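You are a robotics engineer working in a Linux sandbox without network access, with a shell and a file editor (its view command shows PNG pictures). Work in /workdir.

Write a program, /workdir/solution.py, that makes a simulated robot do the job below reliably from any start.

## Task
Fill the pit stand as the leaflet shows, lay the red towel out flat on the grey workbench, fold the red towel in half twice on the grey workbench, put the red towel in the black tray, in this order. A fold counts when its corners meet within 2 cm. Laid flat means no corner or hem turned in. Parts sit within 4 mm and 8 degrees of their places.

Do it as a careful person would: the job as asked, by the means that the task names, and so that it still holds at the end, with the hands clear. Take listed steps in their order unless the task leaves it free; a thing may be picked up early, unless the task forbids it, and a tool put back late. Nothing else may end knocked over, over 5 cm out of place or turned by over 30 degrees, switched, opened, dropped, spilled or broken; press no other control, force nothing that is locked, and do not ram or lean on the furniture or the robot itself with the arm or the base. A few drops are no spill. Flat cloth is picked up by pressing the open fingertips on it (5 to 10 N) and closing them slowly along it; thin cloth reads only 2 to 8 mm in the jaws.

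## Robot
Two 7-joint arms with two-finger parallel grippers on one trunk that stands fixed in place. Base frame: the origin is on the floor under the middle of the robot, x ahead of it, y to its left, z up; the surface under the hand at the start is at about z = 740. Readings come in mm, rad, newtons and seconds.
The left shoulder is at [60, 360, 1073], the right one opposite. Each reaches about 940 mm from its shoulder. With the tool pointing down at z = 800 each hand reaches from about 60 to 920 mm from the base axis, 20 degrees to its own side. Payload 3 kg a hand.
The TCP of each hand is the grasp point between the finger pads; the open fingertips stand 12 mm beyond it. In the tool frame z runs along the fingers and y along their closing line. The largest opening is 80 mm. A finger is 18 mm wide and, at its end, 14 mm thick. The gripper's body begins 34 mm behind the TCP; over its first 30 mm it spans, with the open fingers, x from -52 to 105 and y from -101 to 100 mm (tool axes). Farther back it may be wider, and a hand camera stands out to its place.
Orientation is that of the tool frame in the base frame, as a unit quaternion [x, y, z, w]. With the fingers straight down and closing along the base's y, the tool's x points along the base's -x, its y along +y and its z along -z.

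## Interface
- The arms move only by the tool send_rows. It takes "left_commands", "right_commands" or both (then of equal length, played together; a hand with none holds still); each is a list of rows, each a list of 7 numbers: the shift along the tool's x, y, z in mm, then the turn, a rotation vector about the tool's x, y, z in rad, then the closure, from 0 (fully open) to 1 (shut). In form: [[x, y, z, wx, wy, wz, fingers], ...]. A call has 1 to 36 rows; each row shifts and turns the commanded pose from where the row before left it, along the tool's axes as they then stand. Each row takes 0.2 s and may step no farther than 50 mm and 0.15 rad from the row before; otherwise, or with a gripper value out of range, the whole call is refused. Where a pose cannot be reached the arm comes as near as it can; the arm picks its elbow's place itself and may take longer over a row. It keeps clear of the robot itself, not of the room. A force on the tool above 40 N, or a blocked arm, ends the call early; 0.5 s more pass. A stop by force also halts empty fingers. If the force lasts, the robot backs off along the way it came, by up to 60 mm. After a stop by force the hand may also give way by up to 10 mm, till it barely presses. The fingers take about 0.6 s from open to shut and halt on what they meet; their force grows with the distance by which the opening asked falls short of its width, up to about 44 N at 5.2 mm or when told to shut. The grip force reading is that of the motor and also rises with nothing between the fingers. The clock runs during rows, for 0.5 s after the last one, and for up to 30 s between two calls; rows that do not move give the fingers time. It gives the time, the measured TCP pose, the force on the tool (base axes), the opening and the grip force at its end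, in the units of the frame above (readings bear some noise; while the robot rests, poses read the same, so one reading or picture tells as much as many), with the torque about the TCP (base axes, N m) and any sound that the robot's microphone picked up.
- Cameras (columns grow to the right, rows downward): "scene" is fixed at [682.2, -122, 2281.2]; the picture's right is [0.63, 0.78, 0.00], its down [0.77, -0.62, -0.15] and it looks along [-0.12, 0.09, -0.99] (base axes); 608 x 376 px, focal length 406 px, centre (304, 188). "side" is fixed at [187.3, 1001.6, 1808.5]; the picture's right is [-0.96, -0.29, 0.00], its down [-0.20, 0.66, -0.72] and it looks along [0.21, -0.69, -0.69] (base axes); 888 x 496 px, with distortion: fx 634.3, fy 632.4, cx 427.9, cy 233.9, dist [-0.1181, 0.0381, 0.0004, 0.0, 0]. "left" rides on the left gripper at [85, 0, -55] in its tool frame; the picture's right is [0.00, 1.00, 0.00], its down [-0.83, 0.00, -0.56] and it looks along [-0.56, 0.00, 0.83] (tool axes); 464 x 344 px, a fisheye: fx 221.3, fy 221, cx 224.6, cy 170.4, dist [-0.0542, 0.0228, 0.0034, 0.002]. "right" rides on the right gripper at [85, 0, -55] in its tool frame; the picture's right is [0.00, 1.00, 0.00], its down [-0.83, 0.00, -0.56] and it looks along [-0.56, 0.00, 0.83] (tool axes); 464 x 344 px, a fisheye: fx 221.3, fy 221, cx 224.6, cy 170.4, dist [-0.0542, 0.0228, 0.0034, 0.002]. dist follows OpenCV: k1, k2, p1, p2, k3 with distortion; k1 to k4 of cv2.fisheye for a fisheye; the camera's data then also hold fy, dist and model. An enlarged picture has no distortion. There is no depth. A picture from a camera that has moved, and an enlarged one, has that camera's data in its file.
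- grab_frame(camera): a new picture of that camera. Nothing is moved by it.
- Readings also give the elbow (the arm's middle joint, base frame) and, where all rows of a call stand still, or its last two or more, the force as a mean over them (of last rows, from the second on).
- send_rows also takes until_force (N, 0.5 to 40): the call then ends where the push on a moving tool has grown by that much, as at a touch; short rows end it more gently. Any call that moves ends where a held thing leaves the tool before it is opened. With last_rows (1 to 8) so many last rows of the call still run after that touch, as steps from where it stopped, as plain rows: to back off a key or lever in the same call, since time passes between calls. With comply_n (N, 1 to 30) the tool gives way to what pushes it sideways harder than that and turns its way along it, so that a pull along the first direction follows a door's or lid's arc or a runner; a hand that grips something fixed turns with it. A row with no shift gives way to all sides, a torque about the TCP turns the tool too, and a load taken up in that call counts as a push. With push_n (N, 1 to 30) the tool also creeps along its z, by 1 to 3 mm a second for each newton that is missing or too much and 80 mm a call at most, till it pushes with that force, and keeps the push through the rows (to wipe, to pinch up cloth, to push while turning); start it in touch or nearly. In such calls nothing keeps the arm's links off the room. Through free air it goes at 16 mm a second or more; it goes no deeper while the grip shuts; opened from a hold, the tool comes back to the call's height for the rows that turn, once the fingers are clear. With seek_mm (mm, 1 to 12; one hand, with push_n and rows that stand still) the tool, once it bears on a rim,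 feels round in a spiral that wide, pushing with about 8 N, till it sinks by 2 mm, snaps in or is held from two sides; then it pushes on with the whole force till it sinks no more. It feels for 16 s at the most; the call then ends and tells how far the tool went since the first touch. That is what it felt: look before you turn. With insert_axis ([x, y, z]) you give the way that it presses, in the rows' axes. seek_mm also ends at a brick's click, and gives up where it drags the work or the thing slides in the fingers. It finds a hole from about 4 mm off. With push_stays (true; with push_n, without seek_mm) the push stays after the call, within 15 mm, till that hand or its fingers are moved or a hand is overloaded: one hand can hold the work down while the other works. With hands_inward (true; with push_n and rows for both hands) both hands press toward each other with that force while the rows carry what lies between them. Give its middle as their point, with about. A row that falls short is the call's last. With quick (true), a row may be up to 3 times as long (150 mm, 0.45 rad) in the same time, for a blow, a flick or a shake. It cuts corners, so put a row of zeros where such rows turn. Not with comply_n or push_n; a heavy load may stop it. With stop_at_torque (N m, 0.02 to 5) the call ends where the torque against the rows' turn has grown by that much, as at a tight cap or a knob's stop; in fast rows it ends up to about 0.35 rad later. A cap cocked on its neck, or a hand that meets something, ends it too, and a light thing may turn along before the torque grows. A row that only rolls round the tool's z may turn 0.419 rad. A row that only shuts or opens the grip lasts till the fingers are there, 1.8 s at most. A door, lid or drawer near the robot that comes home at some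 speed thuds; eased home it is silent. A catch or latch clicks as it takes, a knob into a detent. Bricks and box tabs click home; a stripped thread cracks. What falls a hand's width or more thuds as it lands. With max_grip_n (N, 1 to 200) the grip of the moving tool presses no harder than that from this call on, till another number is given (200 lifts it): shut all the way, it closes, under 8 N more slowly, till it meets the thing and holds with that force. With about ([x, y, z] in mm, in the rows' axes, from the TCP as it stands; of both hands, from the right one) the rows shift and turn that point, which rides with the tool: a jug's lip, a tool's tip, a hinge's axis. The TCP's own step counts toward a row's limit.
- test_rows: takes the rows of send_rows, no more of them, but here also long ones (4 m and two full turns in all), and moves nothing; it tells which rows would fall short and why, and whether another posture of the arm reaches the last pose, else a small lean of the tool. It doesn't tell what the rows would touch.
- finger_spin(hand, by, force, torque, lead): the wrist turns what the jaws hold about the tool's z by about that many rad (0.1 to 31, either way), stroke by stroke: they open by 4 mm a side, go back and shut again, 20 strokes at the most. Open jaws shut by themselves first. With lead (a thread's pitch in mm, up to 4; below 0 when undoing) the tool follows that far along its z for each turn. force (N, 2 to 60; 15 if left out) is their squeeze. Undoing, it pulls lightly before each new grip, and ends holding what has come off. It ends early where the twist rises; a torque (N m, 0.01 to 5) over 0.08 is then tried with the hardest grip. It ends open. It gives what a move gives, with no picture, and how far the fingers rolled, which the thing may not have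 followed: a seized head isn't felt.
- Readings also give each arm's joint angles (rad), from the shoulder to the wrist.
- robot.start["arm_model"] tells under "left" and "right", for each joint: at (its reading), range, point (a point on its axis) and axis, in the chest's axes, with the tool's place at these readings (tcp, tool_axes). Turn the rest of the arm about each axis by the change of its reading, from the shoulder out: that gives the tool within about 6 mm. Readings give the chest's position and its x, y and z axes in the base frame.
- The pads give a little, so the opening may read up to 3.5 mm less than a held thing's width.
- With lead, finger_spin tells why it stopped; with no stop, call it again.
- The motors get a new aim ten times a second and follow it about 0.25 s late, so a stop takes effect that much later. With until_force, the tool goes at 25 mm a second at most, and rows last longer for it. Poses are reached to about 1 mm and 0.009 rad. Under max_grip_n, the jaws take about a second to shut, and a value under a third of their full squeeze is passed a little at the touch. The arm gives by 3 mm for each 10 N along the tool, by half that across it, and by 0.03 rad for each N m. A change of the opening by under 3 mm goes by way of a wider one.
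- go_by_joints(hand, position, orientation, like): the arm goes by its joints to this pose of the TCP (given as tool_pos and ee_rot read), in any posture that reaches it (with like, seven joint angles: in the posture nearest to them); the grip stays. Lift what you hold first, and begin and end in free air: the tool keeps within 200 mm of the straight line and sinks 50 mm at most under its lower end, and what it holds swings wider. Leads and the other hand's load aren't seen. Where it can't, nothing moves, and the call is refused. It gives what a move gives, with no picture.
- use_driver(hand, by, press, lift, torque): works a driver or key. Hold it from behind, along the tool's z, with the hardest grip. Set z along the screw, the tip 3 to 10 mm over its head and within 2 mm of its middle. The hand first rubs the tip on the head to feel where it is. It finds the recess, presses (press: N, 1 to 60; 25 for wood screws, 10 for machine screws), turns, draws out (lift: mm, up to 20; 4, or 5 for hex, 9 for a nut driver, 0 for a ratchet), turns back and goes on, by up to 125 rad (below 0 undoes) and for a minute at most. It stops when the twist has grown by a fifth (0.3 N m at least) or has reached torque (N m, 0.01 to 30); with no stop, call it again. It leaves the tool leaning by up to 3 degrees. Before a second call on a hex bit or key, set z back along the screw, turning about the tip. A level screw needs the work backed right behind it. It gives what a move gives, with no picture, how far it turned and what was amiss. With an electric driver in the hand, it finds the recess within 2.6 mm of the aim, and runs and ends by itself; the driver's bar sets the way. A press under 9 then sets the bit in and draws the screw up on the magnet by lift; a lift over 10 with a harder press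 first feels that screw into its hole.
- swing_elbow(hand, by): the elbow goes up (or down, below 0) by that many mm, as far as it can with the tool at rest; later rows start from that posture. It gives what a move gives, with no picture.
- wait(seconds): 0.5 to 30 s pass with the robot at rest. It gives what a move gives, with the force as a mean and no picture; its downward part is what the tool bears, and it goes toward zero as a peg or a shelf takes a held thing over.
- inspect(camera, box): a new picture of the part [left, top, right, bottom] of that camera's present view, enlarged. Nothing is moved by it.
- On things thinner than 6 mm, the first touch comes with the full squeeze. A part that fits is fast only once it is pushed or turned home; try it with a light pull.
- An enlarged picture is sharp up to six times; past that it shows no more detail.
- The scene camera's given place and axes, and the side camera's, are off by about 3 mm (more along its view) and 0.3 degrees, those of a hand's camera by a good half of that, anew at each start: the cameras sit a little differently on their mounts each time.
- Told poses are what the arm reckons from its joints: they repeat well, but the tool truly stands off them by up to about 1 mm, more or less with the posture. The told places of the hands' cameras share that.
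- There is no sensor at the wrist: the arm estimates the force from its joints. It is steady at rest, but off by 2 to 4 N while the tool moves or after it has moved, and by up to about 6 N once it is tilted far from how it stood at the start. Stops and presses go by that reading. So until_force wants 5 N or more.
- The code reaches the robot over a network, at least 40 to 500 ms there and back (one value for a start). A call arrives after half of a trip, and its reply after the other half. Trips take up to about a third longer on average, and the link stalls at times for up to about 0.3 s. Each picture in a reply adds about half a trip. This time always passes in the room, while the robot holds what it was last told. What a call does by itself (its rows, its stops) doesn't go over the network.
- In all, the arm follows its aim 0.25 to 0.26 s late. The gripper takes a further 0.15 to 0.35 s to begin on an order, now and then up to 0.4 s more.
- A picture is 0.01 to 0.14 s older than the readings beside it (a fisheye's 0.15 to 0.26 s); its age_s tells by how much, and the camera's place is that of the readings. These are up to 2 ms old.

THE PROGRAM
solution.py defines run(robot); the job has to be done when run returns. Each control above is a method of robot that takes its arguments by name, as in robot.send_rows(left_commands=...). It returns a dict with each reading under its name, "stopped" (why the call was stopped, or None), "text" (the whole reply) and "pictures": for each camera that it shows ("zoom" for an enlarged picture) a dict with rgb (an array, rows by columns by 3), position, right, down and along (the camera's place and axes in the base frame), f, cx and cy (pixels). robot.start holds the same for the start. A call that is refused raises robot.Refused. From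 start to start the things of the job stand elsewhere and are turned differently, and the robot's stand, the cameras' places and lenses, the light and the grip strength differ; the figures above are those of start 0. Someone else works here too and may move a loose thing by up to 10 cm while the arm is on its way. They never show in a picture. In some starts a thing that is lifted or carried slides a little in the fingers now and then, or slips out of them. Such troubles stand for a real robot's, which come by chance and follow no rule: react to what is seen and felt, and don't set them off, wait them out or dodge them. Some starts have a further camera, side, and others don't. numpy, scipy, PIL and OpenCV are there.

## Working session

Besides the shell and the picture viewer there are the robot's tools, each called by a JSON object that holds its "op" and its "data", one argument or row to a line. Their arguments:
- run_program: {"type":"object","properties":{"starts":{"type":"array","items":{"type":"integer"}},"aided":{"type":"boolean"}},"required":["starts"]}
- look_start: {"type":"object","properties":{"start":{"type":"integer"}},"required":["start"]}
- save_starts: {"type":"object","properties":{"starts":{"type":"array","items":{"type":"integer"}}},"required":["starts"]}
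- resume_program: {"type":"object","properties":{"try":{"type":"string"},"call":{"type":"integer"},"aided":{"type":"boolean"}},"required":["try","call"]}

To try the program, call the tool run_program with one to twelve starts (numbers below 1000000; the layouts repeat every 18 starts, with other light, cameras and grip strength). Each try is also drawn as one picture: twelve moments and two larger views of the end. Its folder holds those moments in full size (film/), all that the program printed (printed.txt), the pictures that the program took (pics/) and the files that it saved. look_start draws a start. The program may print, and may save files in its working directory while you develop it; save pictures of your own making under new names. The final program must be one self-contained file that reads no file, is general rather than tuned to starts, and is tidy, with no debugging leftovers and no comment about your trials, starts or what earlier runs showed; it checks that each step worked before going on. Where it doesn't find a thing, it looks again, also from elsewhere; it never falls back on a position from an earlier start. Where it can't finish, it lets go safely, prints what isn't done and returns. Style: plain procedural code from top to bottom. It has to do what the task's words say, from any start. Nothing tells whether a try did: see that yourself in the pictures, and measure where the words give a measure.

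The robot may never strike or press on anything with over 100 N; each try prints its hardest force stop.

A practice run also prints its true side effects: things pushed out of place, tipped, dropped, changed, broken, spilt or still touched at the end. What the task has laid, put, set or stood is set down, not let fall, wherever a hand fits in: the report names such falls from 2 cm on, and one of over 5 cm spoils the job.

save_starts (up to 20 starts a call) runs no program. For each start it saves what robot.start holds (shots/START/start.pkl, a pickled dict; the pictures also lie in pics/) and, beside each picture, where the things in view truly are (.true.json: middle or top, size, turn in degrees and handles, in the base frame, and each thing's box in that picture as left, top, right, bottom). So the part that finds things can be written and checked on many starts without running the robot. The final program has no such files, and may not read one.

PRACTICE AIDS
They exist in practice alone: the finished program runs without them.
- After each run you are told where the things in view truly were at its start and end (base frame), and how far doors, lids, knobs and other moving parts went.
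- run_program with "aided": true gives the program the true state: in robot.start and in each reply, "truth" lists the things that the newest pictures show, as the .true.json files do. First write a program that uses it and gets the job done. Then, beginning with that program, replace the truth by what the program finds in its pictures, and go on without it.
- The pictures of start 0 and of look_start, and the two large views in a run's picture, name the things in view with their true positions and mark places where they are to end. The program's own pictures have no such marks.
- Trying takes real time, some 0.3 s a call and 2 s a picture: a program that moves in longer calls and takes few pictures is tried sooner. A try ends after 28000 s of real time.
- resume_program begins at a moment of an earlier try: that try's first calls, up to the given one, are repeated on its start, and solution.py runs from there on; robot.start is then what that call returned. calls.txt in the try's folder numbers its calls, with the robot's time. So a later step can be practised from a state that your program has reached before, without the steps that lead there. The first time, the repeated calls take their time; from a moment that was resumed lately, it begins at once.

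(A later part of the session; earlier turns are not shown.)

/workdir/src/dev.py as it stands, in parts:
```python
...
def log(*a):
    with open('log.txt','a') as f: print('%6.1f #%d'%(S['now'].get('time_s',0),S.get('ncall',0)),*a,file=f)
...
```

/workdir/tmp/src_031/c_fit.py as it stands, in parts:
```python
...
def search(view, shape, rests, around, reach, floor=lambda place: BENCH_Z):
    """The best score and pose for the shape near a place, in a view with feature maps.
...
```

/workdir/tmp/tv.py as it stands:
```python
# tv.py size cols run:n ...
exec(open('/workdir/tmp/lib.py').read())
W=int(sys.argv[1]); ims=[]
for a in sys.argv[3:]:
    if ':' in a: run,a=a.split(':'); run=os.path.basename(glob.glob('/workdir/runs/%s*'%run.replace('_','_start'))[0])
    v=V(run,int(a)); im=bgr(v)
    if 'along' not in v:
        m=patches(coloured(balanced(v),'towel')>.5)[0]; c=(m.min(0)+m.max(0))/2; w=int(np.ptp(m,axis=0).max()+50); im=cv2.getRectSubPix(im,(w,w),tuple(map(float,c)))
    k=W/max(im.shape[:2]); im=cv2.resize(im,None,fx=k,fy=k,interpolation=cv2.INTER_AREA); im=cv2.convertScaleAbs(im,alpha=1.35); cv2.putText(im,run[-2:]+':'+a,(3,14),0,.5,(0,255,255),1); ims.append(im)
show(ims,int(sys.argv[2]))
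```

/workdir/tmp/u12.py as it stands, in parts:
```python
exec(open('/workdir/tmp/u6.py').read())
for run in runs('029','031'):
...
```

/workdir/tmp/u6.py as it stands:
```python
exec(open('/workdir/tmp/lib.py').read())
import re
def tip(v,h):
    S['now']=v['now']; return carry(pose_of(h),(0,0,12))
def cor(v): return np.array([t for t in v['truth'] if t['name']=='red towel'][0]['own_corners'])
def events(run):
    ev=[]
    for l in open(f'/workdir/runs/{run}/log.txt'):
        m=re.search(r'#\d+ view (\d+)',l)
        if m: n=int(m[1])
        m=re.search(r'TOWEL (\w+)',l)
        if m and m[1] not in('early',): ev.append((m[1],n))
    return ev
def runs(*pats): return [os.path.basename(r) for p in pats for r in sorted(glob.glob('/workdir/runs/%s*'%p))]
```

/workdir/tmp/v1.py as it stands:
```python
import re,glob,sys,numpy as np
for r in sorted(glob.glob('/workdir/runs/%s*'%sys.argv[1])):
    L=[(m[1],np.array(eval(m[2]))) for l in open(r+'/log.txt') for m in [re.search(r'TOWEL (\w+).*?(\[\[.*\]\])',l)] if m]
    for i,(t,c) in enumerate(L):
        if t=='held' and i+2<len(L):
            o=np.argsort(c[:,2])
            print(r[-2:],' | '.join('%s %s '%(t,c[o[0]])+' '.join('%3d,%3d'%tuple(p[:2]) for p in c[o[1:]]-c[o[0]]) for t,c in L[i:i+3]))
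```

{"op": "run_program", "data": {
  "starts": [90,91,93,95,96,97,98,100,103,104,105,107],
  "aided": true
}}

```text
start 90: the program ran to its end; ended at 523 s after 296 calls; force stops 0; side effects: towel tray was pushed out of place; picture: runs/032_start90/film.png
truly, at the start (base frame, mm): pit stand middle [379.0, 261.0, 751.0], turned -93.0 degrees; red oil tube middle [669.0, 347.0, 785.0], turned -147.0 degrees; yellow oil tube middle [491.0, 424.0, 779.0], turned -97.0 degrees; green oil tube middle [648.0, 20.0, 779.0], turned -144.0 degrees; hard case battery middle [595.0, -4.0, 769.0], turned 101.0 degrees; hard case battery middle [709.0, 110.0, 769.0], turned 22.0 degrees; purple nut driver middle [546.0, 240.0, 754.0], turned -90.0 degrees; orange nut driver middle [546.0, 336.0, 754.0], turned -90.0 degrees; teal nut driver middle [546.0, 144.0, 754.0], turned -90.0 degrees; pink nut driver middle [546.0, 288.0, 754.0], turned -90.0 degrees; silver nut driver middle [546.0, 192.0, 754.0], turned -90.0 degrees; red towel middle [719.0, -340.0, 758.0], its own corners [[694.0, -332.0, 743.0], [641.0, -430.0, 743.0], [859.0, -381.0, 744.0], [698.0, -188.0, 744.0]], 38% lying open; grey workbench top [720.0, -10.0, 740.0], turned 90.0 degrees; towel tray top [438.0, -352.0, 744.0], turned -89.0 degrees; pit kit board middle [580.0, 240.0, 743.0], turned -90.0 degrees; black tray middle [438.0, -352.0, 755.0], turned -89.0 degrees
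truly, at the end (base frame, mm): pit stand middle [378.0, 260.0, 751.0], turned -93.0 degrees; red oil tube middle [669.0, 347.0, 785.0], turned -147.0 degrees; yellow oil tube middle [491.0, 424.0, 779.0], turned -97.0 degrees; green oil tube middle [403.0, 253.0, 784.0], turned 168.0 degrees; hard case battery middle [401.0, 213.0, 774.0], turned -93.0 degrees; hard case battery middle [399.0, 174.0, 774.0], turned 88.0 degrees; purple nut driver middle [546.0, 240.0, 754.0], turned -90.0 degrees; orange nut driver middle [546.0, 336.0, 754.0], turned -90.0 degrees; teal nut driver middle [546.0, 144.0, 754.0], turned -90.0 degrees; pink nut driver middle [546.0, 288.0, 754.0], turned -90.0 degrees; silver nut driver middle [546.0, 192.0, 754.0], turned -90.0 degrees; red towel middle [480.0, -121.0, 749.0], its own corners [[667.0, -117.0, 743.0], [379.0, -18.0, 767.0], [326.0, -41.0, 743.0], [486.0, -114.0, 743.0]], 57% lying open; grey workbench top [720.0, -10.0, 740.0], turned 90.0 degrees; towel tray top [437.0, -432.0, 744.0], turned -89.0 degrees; black tray middle [437.0, -432.0, 755.0], turned -89.0 degrees
Trouble('the right arm has no clear way')

start 91: the program ran to its end; ended at 924 s after 653 calls; force stops 0; side effects: none; picture: runs/032_start91/film.png
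truly, at the start (base frame, mm): pit stand middle [455.0, 257.0, 751.0], turned -100.0 degrees; red oil tube middle [576.0, -15.0, 779.0], turned -141.0 degrees; yellow oil tube middle [736.0, 9.0, 779.0], turned 77.0 degrees; green oil tube middle [426.0, 83.0, 779.0], turned 127.0 degrees; hard case battery middle [610.0, -66.0, 769.0], turned 3.0 degrees; hard case battery middle [776.0, 153.0, 769.0], turned -141.0 degrees; purple nut driver middle [596.0, 190.0, 754.0], turned -90.0 degrees; orange nut driver middle [596.0, 286.0, 754.0], turned -90.0 degrees; teal nut driver middle [596.0, 94.0, 754.0], turned -90.0 degrees; pink nut driver middle [596.0, 238.0, 754.0], turned -90.0 degrees; silver nut driver middle [596.0, 142.0, 754.0], turned -90.0 degrees; red towel middle [773.0, -359.0, 759.0], its own corners [[750.0, -349.0, 743.0], [692.0, -448.0, 743.0], [911.0, -406.0, 744.0], [758.0, -210.0, 744.0]], 39% lying open; grey workbench top [770.0, -60.0, 740.0], turned 90.0 degrees; towel tray top [493.0, -435.0, 744.0], turned -85.0 degrees; pit kit board middle [630.0, 190.0, 743.0], turned -90.0 degrees; black tray middle [493.0, -435.0, 755.0], turned -85.0 degrees
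truly, at the end (base frame, mm): pit stand middle [455.0, 257.0, 751.0], turned -100.0 degrees; red oil tube middle [494.0, 330.0, 784.0], turned -140.0 degrees; yellow oil tube middle [487.0, 288.0, 784.0], turned -97.0 degrees; green oil tube middle [479.0, 246.0, 784.0], turned 165.0 degrees; hard case battery middle [473.0, 207.0, 774.0], turned 80.0 degrees; hard case battery middle [466.0, 170.0, 774.0], turned -100.0 degrees; purple nut driver middle [596.0, 190.0, 754.0], turned -90.0 degrees; orange nut driver middle [596.0, 286.0, 754.0], turned -90.0 degrees; teal nut driver middle [596.0, 94.0, 754.0], turned -90.0 degrees; pink nut driver middle [596.0, 238.0, 754.0], turned -90.0 degrees; silver nut driver middle [596.0, 142.0, 754.0], turned -90.0 degrees; red towel middle [492.0, -425.0, 757.0], its own corners [[554.0, -344.0, 760.0], [557.0, -345.0, 755.0], [548.0, -330.0, 751.0], [545.0, -346.0, 770.0]], 27% lying open; grey workbench top [770.0, -60.0, 740.0], turned 90.0 degrees; towel tray top [493.0, -435.0, 744.0], turned -85.0 degrees; black tray middle [493.0, -435.0, 755.0], turned -85.0 degrees

start 93: the program ran to its end; ended at 1284 s after 677 calls; force stops 0; side effects: none; picture: runs/032_start93/film.png
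truly, at the start (base frame, mm): pit stand middle [326.0, 386.0, 751.0], turned -86.0 degrees; red oil tube middle [520.0, 205.0, 779.0], turned -15.0 degrees; yellow oil tube middle [646.0, 308.0, 779.0], turned 105.0 degrees; green oil tube middle [576.0, 413.0, 785.0], turned -38.0 degrees; hard case battery middle [683.0, 375.0, 769.0], turned 145.0 degrees; hard case battery middle [410.0, 178.0, 769.0], turned -75.0 degrees; purple nut driver middle [496.0, 340.0, 754.0], turned -90.0 degrees; orange nut driver middle [496.0, 436.0, 754.0], turned -90.0 degrees; teal nut driver middle [496.0, 244.0, 754.0], turned -90.0 degrees; pink nut driver middle [496.0, 388.0, 754.0], turned -90.0 degrees; silver nut driver middle [496.0, 292.0, 754.0], turned -90.0 degrees; red towel middle [700.0, -229.0, 759.0], its own corners [[665.0, -208.0, 743.0], [618.0, -326.0, 743.0], [835.0, -287.0, 744.0], [669.0, -76.0, 744.0]], 42% lying open; grey workbench top [670.0, 90.0, 740.0], turned 90.0 degrees; towel tray top [393.0, -282.0, 744.0], turned -96.0 degrees; pit kit board middle [530.0, 340.0, 743.0], turned -90.0 degrees; black tray middle [393.0, -282.0, 755.0], turned -96.0 degrees
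truly, at the end (base frame, mm): pit stand middle [326.0, 386.0, 751.0], turned -86.0 degrees; red oil tube middle [346.0, 465.0, 784.0], turned -82.0 degrees; yellow oil tube middle [646.0, 308.0, 779.0], turned 105.0 degrees; green oil tube middle [576.0, 413.0, 785.0], turned -38.0 degrees; hard case battery middle [683.0, 375.0, 769.0], turned 145.0 degrees; hard case battery middle [358.0, 304.0, 774.0], turned -86.0 degrees; purple nut driver middle [496.0, 340.0, 754.0], turned -90.0 degrees; orange nut driver middle [496.0, 436.0, 754.0], turned -90.0 degrees; teal nut driver middle [496.0, 244.0, 754.0], turned -90.0 degrees; pink nut driver middle [496.0, 388.0, 754.0], turned -90.0 degrees; silver nut driver middle [496.0, 292.0, 754.0], turned -90.0 degrees; red towel middle [378.0, -288.0, 756.0], its own corners [[466.0, -239.0, 747.0], [469.0, -238.0, 754.0], [437.0, -194.0, 747.0], [453.0, -221.0, 753.0]], 30% lying open; grey workbench top [670.0, 90.0, 740.0], turned 90.0 degrees; towel tray top [390.0, -282.0, 744.0], turned -96.0 degrees; black tray middle [390.0, -282.0, 755.0], turned -96.0 degrees

start 95: the program ran to its end; ended at 883 s after 525 calls; force stops 0; side effects: none; picture: runs/032_start95/film.png
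truly, at the start (base frame, mm): pit stand middle [332.0, 299.0, 751.0], turned -95.0 degrees; red oil tube middle [669.0, 175.0, 779.0], turned 86.0 degrees; yellow oil tube middle [480.0, 156.0, 779.0], turned 0.0 degrees; green oil tube middle [672.0, 223.0, 779.0], turned 12.0 degrees; hard case battery middle [586.0, 377.0, 775.0], turned -158.0 degrees; hard case battery middle [649.0, 355.0, 769.0], turned 6.0 degrees; purple nut driver middle [496.0, 290.0, 754.0], turned -90.0 degrees; orange nut driver middle [496.0, 386.0, 754.0], turned -90.0 degrees; teal nut driver middle [496.0, 194.0, 754.0], turned -90.0 degrees; pink nut driver middle [496.0, 338.0, 754.0], turned -90.0 degrees; silver nut driver middle [496.0, 242.0, 754.0], turned -90.0 degrees; red towel middle [686.0, -277.0, 758.0], its own corners [[669.0, -256.0, 743.0], [577.0, -317.0, 743.0], [793.0, -378.0, 743.0], [739.0, -134.0, 744.0]], 37% lying open; grey workbench top [670.0, 40.0, 740.0], turned 90.0 degrees; towel tray top [398.0, -271.0, 744.0], turned -80.0 degrees; pit kit board middle [530.0, 290.0, 743.0], turned -90.0 degrees; pit stand leaflet middle [835.0, 201.0, 873.0], turned -95.0 degrees
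truly, at the end (base frame, mm): pit stand middle [332.0, 299.0, 751.0], turned -95.0 degrees; red oil tube middle [364.0, 375.0, 784.0], turned -158.0 degrees; yellow oil tube middle [361.0, 332.0, 784.0], turned -150.0 degrees; green oil tube middle [358.0, 290.0, 784.0], turned 83.0 degrees; hard case battery middle [586.0, 377.0, 775.0], turned -158.0 degrees; hard case battery middle [649.0, 355.0, 769.0], turned 6.0 degrees; purple nut driver middle [496.0, 290.0, 754.0], turned -90.0 degrees; orange nut driver middle [496.0, 386.0, 754.0], turned -90.0 degrees; teal nut driver middle [496.0, 194.0, 754.0], turned -90.0 degrees; pink nut driver middle [496.0, 338.0, 754.0], turned -90.0 degrees; silver nut driver middle [496.0, 242.0, 754.0], turned -90.0 degrees; red towel middle [397.0, -274.0, 756.0], its own corners [[459.0, -185.0, 747.0], [462.0, -197.0, 753.0], [463.0, -192.0, 758.0], [447.0, -189.0, 764.0]], 26% lying open; grey workbench top [670.0, 40.0, 740.0], turned 90.0 degrees; towel tray top [398.0, -271.0, 744.0], turned -80.0 degrees; black tray middle [398.0, -271.0, 755.0], turned -80.0 degrees

start 96: the program ran to its end; ended at 1103 s after 579 calls; force stops 0; side effects: none; picture: runs/032_start96/film.png
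truly, at the start (base frame, mm): pit stand middle [347.0, 393.0, 751.0], turned -91.0 degrees; red oil tube middle [540.0, 24.0, 779.0], turned 47.0 degrees; yellow oil tube middle [661.0, 339.0, 779.0], turned -126.0 degrees; green oil tube middle [667.0, 290.0, 779.0], turned -157.0 degrees; hard case battery middle [601.0, 156.0, 769.0], turned 86.0 degrees; hard case battery middle [394.0, 214.0, 769.0], turned 71.0 degrees; purple nut driver middle [496.0, 290.0, 754.0], turned -90.0 degrees; orange nut driver middle [496.0, 386.0, 754.0], turned -90.0 degrees; teal nut driver middle [496.0, 194.0, 754.0], turned -90.0 degrees; pink nut driver middle [496.0, 338.0, 754.0], turned -90.0 degrees; silver nut driver middle [496.0, 242.0, 754.0], turned -90.0 degrees; red towel middle [681.0, -319.0, 758.0], its own corners [[659.0, -302.0, 743.0], [576.0, -370.0, 743.0], [800.0, -406.0, 744.0], [726.0, -185.0, 744.0]], 36% lying open; grey workbench top [670.0, 40.0, 740.0], turned 90.0 degrees; towel tray top [383.0, -277.0, 744.0], turned -92.0 degrees; black tray middle [383.0, -277.0, 755.0], turned -92.0 degrees; pit kit board middle [530.0, 290.0, 743.0], turned -90.0 degrees
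truly, at the end (base frame, mm): pit stand middle [347.0, 393.0, 751.0], turned -91.0 degrees; red oil tube middle [374.0, 470.0, 784.0], turned -90.0 degrees; yellow oil tube middle [661.0, 339.0, 779.0], turned -126.0 degrees; green oil tube middle [667.0, 290.0, 779.0], turned -157.0 degrees; hard case battery middle [373.0, 346.0, 774.0], turned -91.0 degrees; hard case battery middle [372.0, 308.0, 774.0], turned 89.0 degrees; purple nut driver middle [496.0, 290.0, 754.0], turned -90.0 degrees; orange nut driver middle [496.0, 386.0, 754.0], turned -90.0 degrees; teal nut driver middle [496.0, 194.0, 754.0], turned -90.0 degrees; pink nut driver middle [496.0, 338.0, 754.0], turned -90.0 degrees; silver nut driver middle [496.0, 242.0, 754.0], turned -90.0 degrees; red towel middle [391.0, -280.0, 756.0], its own corners [[470.0, -212.0, 758.0], [470.0, -213.0, 764.0], [452.0, -222.0, 770.0], [471.0, -202.0, 752.0]], 27% lying open; grey workbench top [670.0, 40.0, 740.0], turned 90.0 degrees; towel tray top [384.0, -279.0, 744.0], turned -91.0 degrees; black tray middle [384.0, -279.0, 755.0], turned -91.0 degrees

start 97: the program ran to its end; ended at 910 s after 558 calls; force stops 0; side effects: none; picture: runs/032_start97/film.png
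truly, at the start (base frame, mm): pit stand middle [394.0, 264.0, 751.0], turned -85.0 degrees; red oil tube middle [500.0, 91.0, 779.0], turned 121.0 degrees; yellow oil tube middle [576.0, 465.0, 779.0], turned -32.0 degrees; green oil tube middle [559.0, 65.0, 779.0], turned 178.0 degrees; hard case battery middle [669.0, 254.0, 775.0], turned 131.0 degrees; hard case battery middle [704.0, 345.0, 769.0], turned -166.0 degrees; purple nut driver middle [546.0, 240.0, 754.0], turned -90.0 degrees; orange nut driver middle [546.0, 336.0, 754.0], turned -90.0 degrees; teal nut driver middle [546.0, 144.0, 754.0], turned -90.0 degrees; pink nut driver middle [546.0, 288.0, 754.0], turned -90.0 degrees; silver nut driver middle [546.0, 192.0, 754.0], turned -90.0 degrees; red towel middle [723.0, -408.0, 759.0], its own corners [[709.0, -388.0, 743.0], [619.0, -460.0, 743.0], [827.0, -511.0, 744.0], [744.0, -276.0, 743.0]], 35% lying open; grey workbench top [720.0, -10.0, 740.0], turned 90.0 degrees; towel tray top [438.0, -249.0, 744.0], turned -93.0 degrees; black tray middle [438.0, -249.0, 755.0], turned -93.0 degrees; pit kit board middle [580.0, 240.0, 743.0], turned -90.0 degrees
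truly, at the end (base frame, mm): pit stand middle [394.0, 264.0, 751.0], turned -85.0 degrees; red oil tube middle [413.0, 345.0, 784.0], turned 114.0 degrees; yellow oil tube middle [576.0, 465.0, 779.0], turned -32.0 degrees; green oil tube middle [420.0, 261.0, 784.0], turned -142.0 degrees; hard case battery middle [669.0, 254.0, 775.0], turned 131.0 degrees; hard case battery middle [704.0, 345.0, 769.0], turned -166.0 degrees; purple nut driver middle [546.0, 240.0, 754.0], turned -90.0 degrees; orange nut driver middle [546.0, 336.0, 754.0], turned -90.0 degrees; teal nut driver middle [546.0, 144.0, 754.0], turned -90.0 degrees; pink nut driver middle [546.0, 288.0, 754.0], turned -90.0 degrees; silver nut driver middle [546.0, 192.0, 754.0], turned -90.0 degrees; red towel middle [421.0, -250.0, 757.0], its own corners [[497.0, -180.0, 768.0], [475.0, -163.0, 760.0], [488.0, -180.0, 753.0], [489.0, -179.0, 759.0]], 27% lying open; grey workbench top [720.0, -10.0, 740.0], turned 90.0 degrees; towel tray top [434.0, -264.0, 744.0], turned -96.0 degrees; black tray middle [434.0, -264.0, 755.0], turned -96.0 degrees; pit kit board middle [580.0, 240.0, 743.0], turned -90.0 degrees

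start 98: the program ran to its end; ended at 1281 s after 848 calls; force stops 0; side effects: none; picture: runs/032_start98/film.png
truly, at the start (base frame, mm): pit stand middle [436.0, 435.0, 751.0], turned -81.0 degrees; red oil tube middle [534.0, 42.0, 779.0], turned -47.0 degrees; yellow oil tube middle [592.0, 502.0, 779.0], turned -127.0 degrees; green oil tube middle [678.0, 362.0, 785.0], turned 145.0 degrees; hard case battery middle [504.0, 181.0, 769.0], turned -31.0 degrees; hard case battery middle [536.0, 504.0, 769.0], turned 175.0 degrees; purple nut driver middle [596.0, 340.0, 754.0], turned -88.0 degrees; orange nut driver middle [593.0, 436.0, 754.0], turned -88.0 degrees; teal nut driver middle [600.0, 244.0, 754.0], turned -88.0 degrees; pink nut driver middle [595.0, 388.0, 754.0], turned -88.0 degrees; silver nut driver middle [598.0, 292.0, 754.0], turned -88.0 degrees; red towel middle [791.0, -252.0, 758.0], its own corners [[771.0, -233.0, 743.0], [684.0, -299.0, 743.0], [910.0, -342.0, 744.0], [828.0, -100.0, 744.0]], 38% lying open; grey workbench top [770.0, 90.0, 740.0], turned 90.0 degrees; towel tray top [515.0, -200.0, 744.0], turned -85.0 degrees; black tray middle [515.0, -200.0, 755.0], turned -85.0 degrees; pit kit board middle [630.0, 342.0, 743.0], turned -88.0 degrees
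truly, at the end (base frame, mm): pit stand middle [436.0, 435.0, 751.0], turned -81.0 degrees; red oil tube middle [448.0, 516.0, 784.0], turned -26.0 degrees; yellow oil tube middle [592.0, 502.0, 779.0], turned -127.0 degrees; green oil tube middle [678.0, 362.0, 785.0], turned 145.0 degrees; hard case battery middle [469.0, 394.0, 774.0], turned -81.0 degrees; hard case battery middle [536.0, 504.0, 769.0], turned 175.0 degrees; purple nut driver middle [596.0, 340.0, 754.0], turned -88.0 degrees; orange nut driver middle [593.0, 436.0, 754.0], turned -88.0 degrees; teal nut driver middle [600.0, 244.0, 754.0], turned -88.0 degrees; pink nut driver middle [595.0, 388.0, 754.0], turned -88.0 degrees; silver nut driver middle [598.0, 292.0, 754.0], turned -88.0 degrees; red towel middle [504.0, -197.0, 757.0], its own corners [[566.0, -113.0, 747.0], [565.0, -118.0, 776.0], [569.0, -116.0, 762.0], [575.0, -123.0, 752.0]], 26% lying open; grey workbench top [770.0, 90.0, 740.0], turned 90.0 degrees; towel tray top [509.0, -197.0, 744.0], turned -85.0 degrees; black tray middle [509.0, -197.0, 755.0], turned -85.0 degrees

start 100: the program ran to its end; ended at 603 s after 379 calls; force stops 0; side effects: towel tray was pushed out of place; picture: runs/032_start100/film.png
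truly, at the start (base frame, mm): pit stand middle [338.0, 290.0, 751.0], turned -95.0 degrees; red oil tube middle [637.0, 399.0, 779.0], turned -152.0 degrees; yellow oil tube middle [581.0, 153.0, 779.0], turned 77.0 degrees; green oil tube middle [492.0, 132.0, 779.0], turned 115.0 degrees; hard case battery middle [588.0, 93.0, 769.0], turned -4.0 degrees; hard case battery middle [677.0, 289.0, 769.0], turned 3.0 degrees; purple nut driver middle [496.0, 340.0, 754.0], turned -90.0 degrees; orange nut driver middle [496.0, 436.0, 754.0], turned -90.0 degrees; teal nut driver middle [496.0, 244.0, 754.0], turned -90.0 degrees; pink nut driver middle [496.0, 388.0, 754.0], turned -90.0 degrees; silver nut driver middle [496.0, 292.0, 754.0], turned -90.0 degrees; red towel middle [680.0, -238.0, 760.0], its own corners [[657.0, -218.0, 743.0], [592.0, -320.0, 743.0], [814.0, -296.0, 744.0], [676.0, -94.0, 744.0]], 37% lying open; grey workbench top [670.0, 90.0, 740.0], turned 90.0 degrees; towel tray top [394.0, -277.0, 744.0], turned -84.0 degrees; pit kit board middle [530.0, 340.0, 743.0], turned -90.0 degrees; pit stand leaflet middle [831.0, 251.0, 873.0], turned -90.0 degrees
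truly, at the end (base frame, mm): pit stand middle [336.0, 290.0, 751.0], turned -95.0 degrees; red oil tube middle [637.0, 399.0, 779.0], turned -152.0 degrees; yellow oil tube middle [365.0, 324.0, 784.0], turned -5.0 degrees; green oil tube middle [361.0, 282.0, 784.0], turned -159.0 degrees; hard case battery middle [354.0, 204.0, 774.0], turned 85.0 degrees; hard case battery middle [357.0, 242.0, 774.0], turned 85.0 degrees; purple nut driver middle [496.0, 340.0, 754.0], turned -90.0 degrees; orange nut driver middle [496.0, 436.0, 754.0], turned -90.0 degrees; teal nut driver middle [496.0, 244.0, 754.0], turned -90.0 degrees; pink nut driver middle [496.0, 388.0, 754.0], turned -90.0 degrees; silver nut driver middle [496.0, 292.0, 754.0], turned -90.0 degrees; red towel middle [398.0, -89.0, 754.0], its own corners [[432.0, -160.0, 743.0], [303.0, 40.0, 743.0], [314.0, -76.0, 748.0], [305.0, -85.0, 752.0]], 35% lying open; grey workbench top [670.0, 90.0, 740.0], turned 90.0 degrees; towel tray top [395.0, -377.0, 744.0], turned -83.0 degrees; black tray middle [395.0, -377.0, 755.0], turned -83.0 degrees
Trouble('the right arm has no clear way')

start 103: the program ran to its end; ended at 875 s after 544 calls; force stops 0; side effects: none; picture: runs/032_start103/film.png
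truly, at the start (base frame, mm): pit stand middle [368.0, 272.0, 751.0], turned -88.0 degrees; red oil tube middle [518.0, 3.0, 779.0], turned -6.0 degrees; yellow oil tube middle [515.0, 455.0, 779.0], turned -14.0 degrees; green oil tube middle [648.0, 81.0, 779.0], turned 54.0 degrees; hard case battery middle [409.0, 6.0, 769.0], turned -154.0 degrees; hard case battery middle [575.0, 189.0, 775.0], turned 45.0 degrees; purple nut driver middle [496.0, 240.0, 754.0], turned -90.0 degrees; orange nut driver middle [496.0, 336.0, 754.0], turned -90.0 degrees; teal nut driver middle [496.0, 144.0, 754.0], turned -90.0 degrees; pink nut driver middle [496.0, 288.0, 754.0], turned -90.0 degrees; silver nut driver middle [496.0, 192.0, 754.0], turned -90.0 degrees; red towel middle [695.0, -327.0, 760.0], its own corners [[680.0, -295.0, 743.0], [589.0, -366.0, 743.0], [797.0, -429.0, 743.0], [760.0, -203.0, 744.0]], 33% lying open; grey workbench top [670.0, -10.0, 740.0], turned 90.0 degrees; towel tray top [389.0, -389.0, 744.0], turned -90.0 degrees; pit kit board middle [530.0, 240.0, 743.0], turned -90.0 degrees; pit stand leaflet middle [815.0, 144.0, 873.0], turned -87.0 degrees
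truly, at the end (base frame, mm): pit stand middle [368.0, 272.0, 751.0], turned -88.0 degrees; red oil tube middle [392.0, 350.0, 784.0], turned 132.0 degrees; yellow oil tube middle [515.0, 455.0, 779.0], turned -14.0 degrees; green oil tube middle [393.0, 266.0, 784.0], turned 118.0 degrees; hard case battery middle [395.0, 226.0, 774.0], turned -89.0 degrees; hard case battery middle [396.0, 188.0, 774.0], turned 92.0 degrees; purple nut driver middle [496.0, 240.0, 754.0], turned -90.0 degrees; orange nut driver middle [496.0, 336.0, 754.0], turned -90.0 degrees; teal nut driver middle [496.0, 144.0, 754.0], turned -90.0 degrees; pink nut driver middle [496.0, 288.0, 754.0], turned -90.0 degrees; silver nut driver middle [496.0, 192.0, 754.0], turned -90.0 degrees; red towel middle [386.0, -379.0, 757.0], its own corners [[446.0, -304.0, 761.0], [446.0, -305.0, 771.0], [445.0, -283.0, 747.0], [456.0, -301.0, 756.0]], 28% lying open; grey workbench top [670.0, -10.0, 740.0], turned 90.0 degrees; towel tray top [388.0, -388.0, 744.0], turned -90.0 degrees; black tray middle [388.0, -388.0, 755.0], turned -90.0 degrees

start 104: the program ran to its end; ended at 1209 s after 629 calls; force stops 0; side effects: none; picture: runs/032_start104/film.png
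truly, at the start (base frame, mm): pit stand middle [364.0, 344.0, 751.0], turned -94.0 degrees; red oil tube middle [275.0, 341.0, 779.0], turned 6.0 degrees; yellow oil tube middle [518.0, 111.0, 779.0], turned -44.0 degrees; green oil tube middle [676.0, 372.0, 779.0], turned -170.0 degrees; hard case battery middle [615.0, 252.0, 775.0], turned -147.0 degrees; hard case battery middle [646.0, 452.0, 769.0], turned 162.0 degrees; purple nut driver middle [496.0, 340.0, 754.0], turned -90.0 degrees; orange nut driver middle [496.0, 436.0, 754.0], turned -90.0 degrees; teal nut driver middle [496.0, 244.0, 754.0], turned -90.0 degrees; pink nut driver middle [496.0, 388.0, 754.0], turned -90.0 degrees; silver nut driver middle [496.0, 292.0, 754.0], turned -90.0 degrees; red towel middle [683.0, -316.0, 759.0], its own corners [[670.0, -287.0, 743.0], [573.0, -337.0, 743.0], [789.0, -418.0, 743.0], [758.0, -196.0, 745.0]], 34% lying open; grey workbench top [670.0, 90.0, 740.0], turned 90.0 degrees; towel tray top [397.0, -283.0, 744.0], turned -87.0 degrees; pit kit board middle [530.0, 340.0, 743.0], turned -90.0 degrees; orange t-shirt middle [670.0, 584.0, 775.0], its own corners (two of the hem, then the upper outer ends) [[674.0, 665.0, 742.0], [693.0, 589.0, 741.0], [571.0, 568.0, 741.0], [743.0, 645.0, 743.0]], the middle of its top edge [617.0, 492.0, 742.0], 17% lying open
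truly, at the end (base frame, mm): pit stand middle [364.0, 344.0, 751.0], turned -94.0 degrees; red oil tube middle [275.0, 341.0, 779.0], turned 6.0 degrees; yellow oil tube middle [391.0, 379.0, 784.0], turned -50.0 degrees; green oil tube middle [676.0, 372.0, 779.0], turned -170.0 degrees; hard case battery middle [386.0, 296.0, 774.0], turned 86.0 degrees; hard case battery middle [646.0, 452.0, 769.0], turned 162.0 degrees; purple nut driver middle [496.0, 340.0, 754.0], turned -90.0 degrees; orange nut driver middle [496.0, 436.0, 754.0], turned -90.0 degrees; teal nut driver middle [496.0, 244.0, 754.0], turned -90.0 degrees; pink nut driver middle [496.0, 388.0, 754.0], turned -90.0 degrees; silver nut driver middle [496.0, 292.0, 754.0], turned -90.0 degrees; red towel middle [395.0, -293.0, 756.0], its own corners [[472.0, -217.0, 747.0], [448.0, -220.0, 778.0], [472.0, -224.0, 763.0], [472.0, -227.0, 757.0]], 26% lying open; grey workbench top [670.0, 90.0, 740.0], turned 90.0 degrees; towel tray top [393.0, -284.0, 744.0], turned -86.0 degrees; black tray middle [393.0, -284.0, 755.0], turned -86.0 degrees

start 105: the program ran to its end; ended at 1080 s after 492 calls; force stops 0; side effects: none; picture: runs/032_start105/film.png
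truly, at the start (base frame, mm): pit stand middle [351.0, 114.0, 751.0], turned -102.0 degrees; red oil tube middle [364.0, 268.0, 779.0], turned 78.0 degrees; yellow oil tube middle [423.0, 361.0, 779.0], turned -43.0 degrees; green oil tube middle [670.0, 334.0, 753.0], turned -80.0 degrees; hard case battery middle [648.0, 236.0, 769.0], turned -18.0 degrees; hard case battery middle [614.0, 44.0, 769.0], turned 69.0 degrees; purple nut driver middle [496.0, 190.0, 754.0], turned -90.0 degrees; orange nut driver middle [496.0, 286.0, 754.0], turned -90.0 degrees; teal nut driver middle [496.0, 94.0, 754.0], turned -90.0 degrees; pink nut driver middle [496.0, 238.0, 754.0], turned -90.0 degrees; silver nut driver middle [496.0, 142.0, 754.0], turned -90.0 degrees; red towel middle [692.0, -433.0, 758.0], its own corners [[673.0, -415.0, 743.0], [582.0, -474.0, 743.0], [805.0, -529.0, 744.0], [739.0, -288.0, 744.0]], 37% lying open; grey workbench top [670.0, -60.0, 740.0], turned 90.0 degrees; towel tray top [413.0, -332.0, 744.0], turned -93.0 degrees; black tray middle [413.0, -332.0, 755.0], turned -93.0 degrees; pit kit board middle [530.0, 190.0, 743.0], turned -90.0 degrees
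truly, at the end (base frame, mm): pit stand middle [351.0, 114.0, 751.0], turned -102.0 degrees; red oil tube middle [364.0, 268.0, 779.0], turned 78.0 degrees; yellow oil tube middle [423.0, 361.0, 779.0], turned -43.0 degrees; green oil tube middle [670.0, 334.0, 753.0], turned -80.0 degrees; hard case battery middle [648.0, 236.0, 769.0], turned -18.0 degrees; hard case battery middle [366.0, 64.0, 774.0], turned 78.0 degrees; purple nut driver middle [496.0, 190.0, 754.0], turned -90.0 degrees; orange nut driver middle [496.0, 286.0, 754.0], turned -90.0 degrees; teal nut driver middle [496.0, 94.0, 754.0], turned -90.0 degrees; pink nut driver middle [496.0, 238.0, 754.0], turned -90.0 degrees; silver nut driver middle [496.0, 142.0, 754.0], turned -90.0 degrees; red towel middle [413.0, -325.0, 756.0], its own corners [[492.0, -261.0, 756.0], [485.0, -263.0, 763.0], [477.0, -232.0, 747.0], [492.0, -263.0, 751.0]], 29% lying open; grey workbench top [670.0, -60.0, 740.0], turned 90.0 degrees; towel tray top [412.0, -332.0, 744.0], turned -94.0 degrees; black tray middle [412.0, -332.0, 755.0], turned -94.0 degrees; pit stand leaflet middle [822.0, 93.0, 873.0], turned -95.0 degrees

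start 107: the program ran to its end; ended at 1056 s after 693 calls; force stops 0; side effects: none; picture: runs/032_start107/film.png
truly, at the start (base frame, mm): pit stand middle [342.0, 185.0, 751.0], turned 82.0 degrees; red oil tube middle [655.0, 54.0, 779.0], turned -23.0 degrees; yellow oil tube middle [660.0, 168.0, 779.0], turned 30.0 degrees; green oil tube middle [602.0, 191.0, 785.0], turned -96.0 degrees; hard case battery middle [383.0, 349.0, 769.0], turned 97.0 degrees; hard case battery middle [556.0, -6.0, 769.0], turned 130.0 degrees; purple nut driver middle [496.0, 190.0, 754.0], turned -90.0 degrees; orange nut driver middle [496.0, 286.0, 754.0], turned -90.0 degrees; teal nut driver middle [496.0, 94.0, 754.0], turned -90.0 degrees; pink nut driver middle [496.0, 238.0, 754.0], turned -90.0 degrees; silver nut driver middle [496.0, 142.0, 754.0], turned -90.0 degrees; red towel middle [671.0, -391.0, 759.0], its own corners [[648.0, -380.0, 743.0], [589.0, -477.0, 743.0], [809.0, -439.0, 744.0], [651.0, -240.0, 744.0]], 38% lying open; grey workbench top [670.0, -60.0, 740.0], turned 90.0 degrees; towel tray top [386.0, -367.0, 744.0], turned -92.0 degrees; pit stand leaflet middle [795.0, 92.0, 873.0], turned -90.0 degrees; black tray middle [386.0, -367.0, 755.0], turned -92.0 degrees
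truly, at the end (base frame, mm): pit stand middle [340.0, 183.0, 751.0], turned 82.0 degrees; red oil tube middle [302.0, 109.0, 784.0], turned 9.0 degrees; yellow oil tube middle [660.0, 168.0, 779.0], turned 30.0 degrees; green oil tube middle [602.0, 191.0, 785.0], turned -96.0 degrees; hard case battery middle [383.0, 349.0, 769.0], turned 97.0 degrees; hard case battery middle [321.0, 232.0, 774.0], turned 82.0 degrees; purple nut driver middle [496.0, 190.0, 754.0], turned -90.0 degrees; orange nut driver middle [496.0, 286.0, 754.0], turned -90.0 degrees; teal nut driver middle [496.0, 94.0, 754.0], turned -90.0 degrees; pink nut driver middle [496.0, 238.0, 754.0], turned -90.0 degrees; silver nut driver middle [496.0, 142.0, 754.0], turned -90.0 degrees; red towel middle [384.0, -364.0, 756.0], its own corners [[460.0, -299.0, 749.0], [441.0, -266.0, 747.0], [461.0, -301.0, 766.0], [460.0, -297.0, 755.0]], 29% lying open; grey workbench top [670.0, -60.0, 740.0], turned 90.0 degrees; towel tray top [387.0, -368.0, 744.0], turned -92.0 degrees; black tray middle [387.0, -368.0, 755.0], turned -92.0 degrees; pit kit board middle [530.0, 190.0, 743.0], turned -90.0 degrees
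```

```bash
cd /workdir; export OMP_NUM_THREADS=1; cp -r src tmp/src_032; cat > tmp/v3.py <<'E'
# v3.py RUN: per fold attempt, from logs only
import re,glob,sys,numpy as np
def EV(r): return [(m[2],np.array(eval(m[3])),float(m[1])) for l in open(r+'/log.txt') for m in [re.search(r'^ *([\d.]+) .*TOWEL (\w+).*?(\[\[.*\]\])',l)] if m and m[2] in('seen','pinched','mid','end','held')]
nrm=lambda v:np.linalg.norm(v,axis=-1)
def rel(c,o,u):
    M=np.array([u,(-u[1],u[0])]).T; return ' '.join('%3.0f,%3.0f'%tuple(p) for p in (c[o[1:],:2]-c[o[0],:2])@M)+' D%2.0f'%nrm(c[:,None,:2]-c[:,:2]).max()
if __name__=='__main__':
 for r in sorted(glob.glob('/workdir/runs/%s*'%sys.argv[1])):
    L=EV(r); o=None
    for i,(t,c,tm) in enumerate(L):
        if t=='pinched' and i+3<len(L) and L[i+2][0]=='end':
            a,b,_,d,e=[L[i+k][1] for k in (-1,0,1,2,3)]
            if nrm(a[:,None]-a).sum()>3700:
                o=np.array([np.argmax(a[:,:2]@w) for w in ((1,1),(1,-1),(-1,-1),(-1,1))]); u=(a[o[0]]-a[o[3]])[:2]; Lx=nrm(u); u=u/Lx; M=np.array([u,(-u[1],u[0])]).T
                print('\n%4s %4.0f Lx%.0f,%.0f Ly%.0f,%.0f'%(r.split('start')[1],tm,Lx,nrm(a[o[1]]-a[o[2]]),nrm(a[o[0]]-a[o[1]]),nrm(a[o[3]]-a[o[2]])),'F1 far %3.0f,%3.0f near %3.0f,%3.0f'%(*((e[o[1]]-e[o[0]])[:2]@M),*((e[o[2]]-e[o[3]])[:2]@M)),end='')
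            elif o is not None: print(' F2',rel(e,o,u),end='')
        if t=='held' and i+1<len(L) and o is not None: print(' T',rel(L[i+1][1],o,np.array([1.,0])),end='')
 print()
E
python3 tmp/v3.py 032; for r in runs/032*; do echo -n "${r##*start}: "; grep -h "spread \|drag \|TROUBLE\|tray slid\|TOWEL end\|transfer\|DONE" $r/log.txt | awk '{k=$3; if(k=="spread")k="S"$4; if(k=="drag")k="D"; if(k=="tray")k="t"; if(k=="TOWEL")k="F"; if(k=="transfer")k="x"; if(k=="TROUBLE")k="!"$5"_"$6"_"$7"_"$8; printf "%s ",k}'; echo; done
```

```text
 100  322 Lx292,288 Ly317,310 F1 far  12, -7 near  15, -1 F2  11, -6   9,  5   5,  1 D13
 103  311 Lx290,291 Ly318,315 F1 far   9,-23 near  14,  1 F2  14,-22   5,  3 -113,-115 D167
 103  626 Lx290,289 Ly317,313 F1 far   5, -7 near  17,  1 F2   7, -5  -3,  3  -1, -1 D13 T  11,-19   1,-21   1,-22 D22
 104  275 Lx294,288 Ly318,313 F1 far  15,-13 near  23,  6 F2  17,-12   6, -0   1,-15 D21
 104  884 Lx315,309 Ly298,292 F1 far  10,-13 near  12,  2 F2   6, -6   2,  0 -17, -3 D23 T   1,-10   0, -7 -24, -3 D26
 105  276 Lx293,292 Ly317,315 F1 far   9,-12 near  12,  0 F2  10, -9  11,  0   6, -4 D14
 105  785 Lx282,288 Ly318,305 F1 far  10, -5 near  13,  8 F2  10, -6   7,  9   2,  3 D15 T  15,-32  15,-30   8,-31 D35
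 107  262 Lx288,295 Ly316,311 F1 far  12,-16 near  17,  1 F2  16,-14   8, -1   9, -4 D21
 107  650 Lx292,290 Ly316,310 F1 far   8,-11 near  17, -1 F2  10, -9   1,  5   2, -0 D17 T  19,-33  19,-31  20,-34 D39
  90  307 Lx290,290 Ly318,314 F1 far   8, -5 near  10,  1 F2   6, -3   6,  9  -4,  2 D12
  91  372 Lx290,295 Ly317,312 F1 far   5,-25 near  11, -3 F2  10,-25  -0, -5  -6, -6 D27
  91  706 Lx307,317 Ly294,291 F1 far  10, -4 near  11, -2 F2  10, -5   3,  7   2,  7 D14 T   9,-15   6,-14  -3,-16 D17
  93  214 Lx289,290 Ly317,311 F1 far   6,-13 near  17,  5 F2  10,-15 -10,  2  -5, -1 D26
  93  969 Lx290,291 Ly318,310 F1 far   9, -8 near  15,  6 F2  11, -7  25,-14  28,-16 D32 T  15,-27  28,-44  32,-44 D54
  95  286 Lx283,287 Ly318,310 F1 far   6, -8 near   6, -5 F2   7, -9   9,  1  -2, -2 D11
  95  603 Lx287,288 Ly314,310 F1 far   8, -4 near   6, -1 F2   7, -2  10,  7  -3,  9 D15 T   2,-11   4, -7 -12, -3 D16
  96  329 Lx294,296 Ly319,314 F1 far   7,-29 near  20, -2 F2  11,-31  -8, -9  -5, -7 D33
  96  731 Lx316,310 Ly295,293 F1 far   9, -9 near  12,  9 F2   6, -4   3, -3 -14,-18 D24 T  -1,-10  -1,-12 -19,-21 D28
  97  251 Lx291,294 Ly317,314 F1 far   8,-17 near  17, -2 F2  10,-18  -3,  2  -2,  1 D24
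  97  510 Lx311,315 Ly298,286 F1 far   3, -8 near  21,  1 F2   4, -4   3,  3   9,  3 D 9 T  14,-17  15,-16  24,-17 D29
  98  373 Lx312,309 Ly296,291 F1 far   8,-12 near  16, -0 F2  11,-14   2,  8  -1,  6 D24
  98  984 Lx307,316 Ly295,294 F1 far   9, -5 near  17,  1 F2  10, -2   3, 10   0,  8 D14 T  10,-10   4, -3  -1, -4 D14
100: t S1 F F D D !towel_is_no_longer D S0 !right_arm_has_no !right_arm_has_no !right_arm_has_no !right_arm_has_no !right_arm_has_no !right_arm_has_no !right_arm_has_no log('DONE') 
103: t D S1 F F D D !towel_is_no_longer D S1 S1 F F x t x t DONE 
104: t D S1 F F D !was_refused:_it_found D D S1 !right_arm_has_no S1 !right_arm_has_no S1 S1 S1 S1 S1 F F x t x !was_refused:_it_found x t DONE 
105: t D S1 F F D S0 S0 S1 S1 F F x t x t DONE 
107: t D S1 F F S0 D S0 !in_row_16_(left D S1 S1 F F x t x !was_refused:_it_found x !was_refused:_it_found x !was_refused:_it_found x !was_refused:_it_found x !was_refused:_it_found x t DONE 
90: t D S1 F F S0 !was_refused:_it_found D S0 !right_arm_has_no !right_arm_has_no !right_arm_has_no !right_arm_has_no !right_arm_has_no !right_arm_has_no !right_arm_has_no log('DONE') 
91: D D D S1 F F D !was_refused:_it_found D S1 S1 S1 F F x !was_refused:_it_found x DONE 
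93: t S1 F F D D D D D D !fingers_do_not_catch D !fingers_do_not_catch D S0 S0 S1 S1 F F x t x !was_refused:_it_found x t DONE 
95: t S1 F F D S0 S1 F F x t x t DONE 
96: !black_battery_for_hole t D S1 F F D D S1 S0 S1 F F x t x !was_refused:_it_found x !was_refused:_it_found x t DONE 
97: t D S1 F F S0 !was_refused:_it_found S0 S1 F F x t x !was_refused:_it_found x !was_refused:_it_found x !was_refused:_it_found x t DONE 
98: t D D D D S1 F F D D D D S1 !towel_is_no_longer S1 S1 S1 S1 S1 F F x !was_refused:_it_found x t x t DONE 
```

```bash
cd /workdir; export OMP_NUM_THREADS=1; python3 tmp/v1.py 032; for r in runs/032*; do echo -n "${r##*start}: "; grep -h "transfer" $r/log.txt | head -1 | cut -c14-; done; for r in runs/032*; do echo -n "${r##*start}: ";  grep -h "pinched \[" $r/log.txt | tail -1 | sed 's/np.float64//g'; done; grep -h "refused" runs/032*/log.txt | cut -c14-260 | sort | uniq -c | sort -rn | head -5; tmp/lg 032_start107 860 960 'view\|corner\|TOWEL\|share\|size' | cut -c1-150 | head -20
```

```text
03 held [620  35 743]   6, -5  -3,  3  -2, -1 | at [ 656 -119  743]   8, -3  -4, -1  -2, -4 | seen [ 552 -285  747]  11,-19   1,-21   1,-22
04 held [618  84 743]   6, -6   2,  0 -18, -3 | at [673 -75 743]   8, -5   3,  0 -17, -7 | seen [ 574 -265  747]   1,-10   0, -7 -24, -3
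05 held [602 -22 743]  11, -4   5,  9   2,  3 | at [ 649 -213  743]  23,-16  21,-11  18,-17 | seen [ 578 -331  747]  15,-32  15,-30   8,-31
07 held [601 -47 743]   9,-10   1,  5   2,  0 | at [ 621 -198  743]  17,-13  13, -8  14,-12 | seen [ 542 -314  747]  19,-33  19,-31  20,-34
91 held [718  60 746]   9, -3   3,  5  -6,  1 | at [ 676 -160  746]  10, -2   3,  5  -5, -1 | seen [ 548 -330  751]   9,-15   6,-14  -3,-16
93 held [627  48 743]  22,-17  10, -8  25,-19 | at [ 626 -127  743]  34,-21  16, -8  37,-21 | seen [ 540 -244  747]  28,-44  15,-27  32,-44
95 held [622  66 743]   7, -2  10,  7  -3,  9 | at [644 -99 743]   7, -1   8,  9  -6,  7 | seen [ 557 -286  747]   2,-11   4, -7 -12, -3
96 held [664  75 746]   5, -5   2, -3 -16,-16 | at [ 674 -115  746]   7, -3   5, -3  -8,-21 | seen [ 572 -300  752]  -1,-10  -1,-12 -19,-21
97 held [664   0 743]   4, -4   2,  3   8,  2 | at [ 654 -135  743]   7, -1   3,  3   8,  5 | seen [ 576 -261  760]  14,-17  15,-16  24,-17
98 held [716 100 743]  10, -1   2, 10  -1,  7 | at [751 -24 743]  10,  2  -2, 10  -4,  6 | seen [ 669 -213  747]  10,-10   4, -3  -1, -4
100: 103: ransfer right (-90, 0) 6.70522905124143 [99.  27.5  0. ]
104: ransfer right (90, 0) 7.786355834398885 [96.3 29.2  0. ]
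105: ransfer right (-90, 0) 6.146967811799314 [98.2 79.6  0. ]
107: ransfer right (-90, 0) 6.665706086268034 [100.8  79.5   0. ]
90: 91: ransfer right (-90, 0) 2.3388355685246833 [0. 0. 0.]
93: ransfer right (-90, -8) 9.369781966162487 [95.7 49.8  0. ]
95: ransfer right (-90, 0) 6.22420198920911 [98.4 30.3  0. ]
96: ransfer right (-90, 0) 7.227395718099864 [ 99.5 -19.    0. ]
97: ransfer right (90, 0) 6.4624765121905705 [97.  89.4  0. ]
98: ransfer right (-90, 0) 5.944244519638369 [0. 0. 0.]
100:  574.9 #370 pinched [('right', (90, 22), (766.0), 10.3)]
103:  811.4 #498 pinched [('right', (-90, -8), (762.1), 12.4)]
104: 1144.9 #598 pinched [('right', (-90, 0), (760.7), 14.4)]
105: 1014.6 #461 pinched [('right', (-90, 0), (760.8), 17.8)]
107: 1007.4 #662 pinched [('right', (-90, -16), (762.2), 13.5)]
90:  498.5 #287 pinched [('right', (-90, 22), (764.9), 3.6)]
91:  882.7 #637 pinched [('right', (90, 0), (763.4), 13.2)]
93: 1226.0 #646 pinched [('right', (-90, 0), (760.4), 13.9)]
95:  819.1 #494 pinched [('right', (-90, 0), (761.8), 13.8)]
96: 1041.8 #548 pinched [('right', (90, 0), (761.4), 9.6)]
97:  823.9 #516 pinched [('right', (90, 0), (760.5), 13.7)]
98: 1225.4 #817 pinched [('right', (90, 0), (761.1), 12.9)]
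     18 ROUBLE go_by_joints was refused: it found no way there; nothing moved
133 862.2 #586 TOWEL seen 0.26 top 777.0 [[615, -40, 748], [605, -31, 743], [607, -31, 763], [606, -26, 751]] [ 2. 5. 5. 12. 13. 17.]
133 862.2 #586 size [151.6 163.3] short 10
133 862.2 #586 tray share scene 0.6410150542964123 [-0.1 -0.1 0. ]
134 872.5 #591 TOWEL top_3 0.26 top 777.0 [[615, -40, 748], [605, -31, 743], [607, -31, 763], [606, -26, 751]] [ 2. 5. 5. 12. 13. 17.]
134 872.5 #591 size [-145.6 3.8] short 10
134 872.5 #591 size [3. 3.8] short 10
134 872.5 #591 transfer right (-90, 8) 6.675828948098362 [0. 0. 0.]
134 885.8 #594 TROUBLE go_by_joints was refused: it found no way there; nothing moved
134 887.3 #595 STEP
135 895.4 #607 TOWEL seen 0.26 top 777.0 [[615, -40, 748], [605, -31, 743], [607, -31, 763], [606, -26, 751]] [ 2. 5. 5. 12. 13. 17.]
135 895.4 #607 size [150.8 164.1] short 9
135 895.4 #607 tray share scene 0.6299910828874936 [0.1 0.1 0. ]
136 910.2 #614 TOWEL top_3 0.26 top 777.0 [[615, -40, 748], [605, -31, 743], [607, -31, 763], [606, -26, 751]] [ 2. 5. 5. 12. 13. 17.]
136 910.2 #614 size [-146.4 4.6] short 9
136 910.2 #614 size [2.2 4.6] short 9
136 910.2 #614 transfer right (-90, 0) 5.526695589524235 [0. 0. 0.]
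136 925.2 #616 TROUBLE go_by_joints was refused: it found no way there; nothing moved
136 927.5 #618 STEP
137 935.4 #630 TOWEL seen 0.26 top 777.0 [[615, -40, 748], [605, -31, 743], [607, -31, 763], [606, -26, 751]] [ 2. 5. 5. 12. 13. 17.]
137 935.4 #630 size [151.7 163.4] short 10
```

```bash
cd /workdir; export OMP_NUM_THREADS=1; cat > tmp/vt.py <<'E'
# vt.py size cols run:tag[:k] ...  montage by event tag (k-th from the end)
exec(open('/workdir/tmp/u6.py').read())
a=[]
for x in sys.argv[3:]:
    p=x.split(':')
    if p[0][0].isdigit(): r=p.pop(0)
    n=[n for t,n in events(r.replace('_','_start')) if t==p[0]][int(p[1]) if len(p)>1 else -1]; a.append('%s:%d'%(r,n))
sys.argv[3:]=a; exec(open('/workdir/tmp/tv.py').read())
E
sed -i "s#%s\*'%run.replace#%s'%run.replace#; s/run\[-2:\]+':'/run.split('start')[1]+':'/" tmp/tv.py; python3 tmp/vt.py 330 4 032_105:held at seen:-2 top_3:-2 032_107:held at seen:-2 top_3:-2 032_95:held at seen:-2 top_3:-2 032_103:held at seen:-2 top_3:-2
```

```text
(no output)
```

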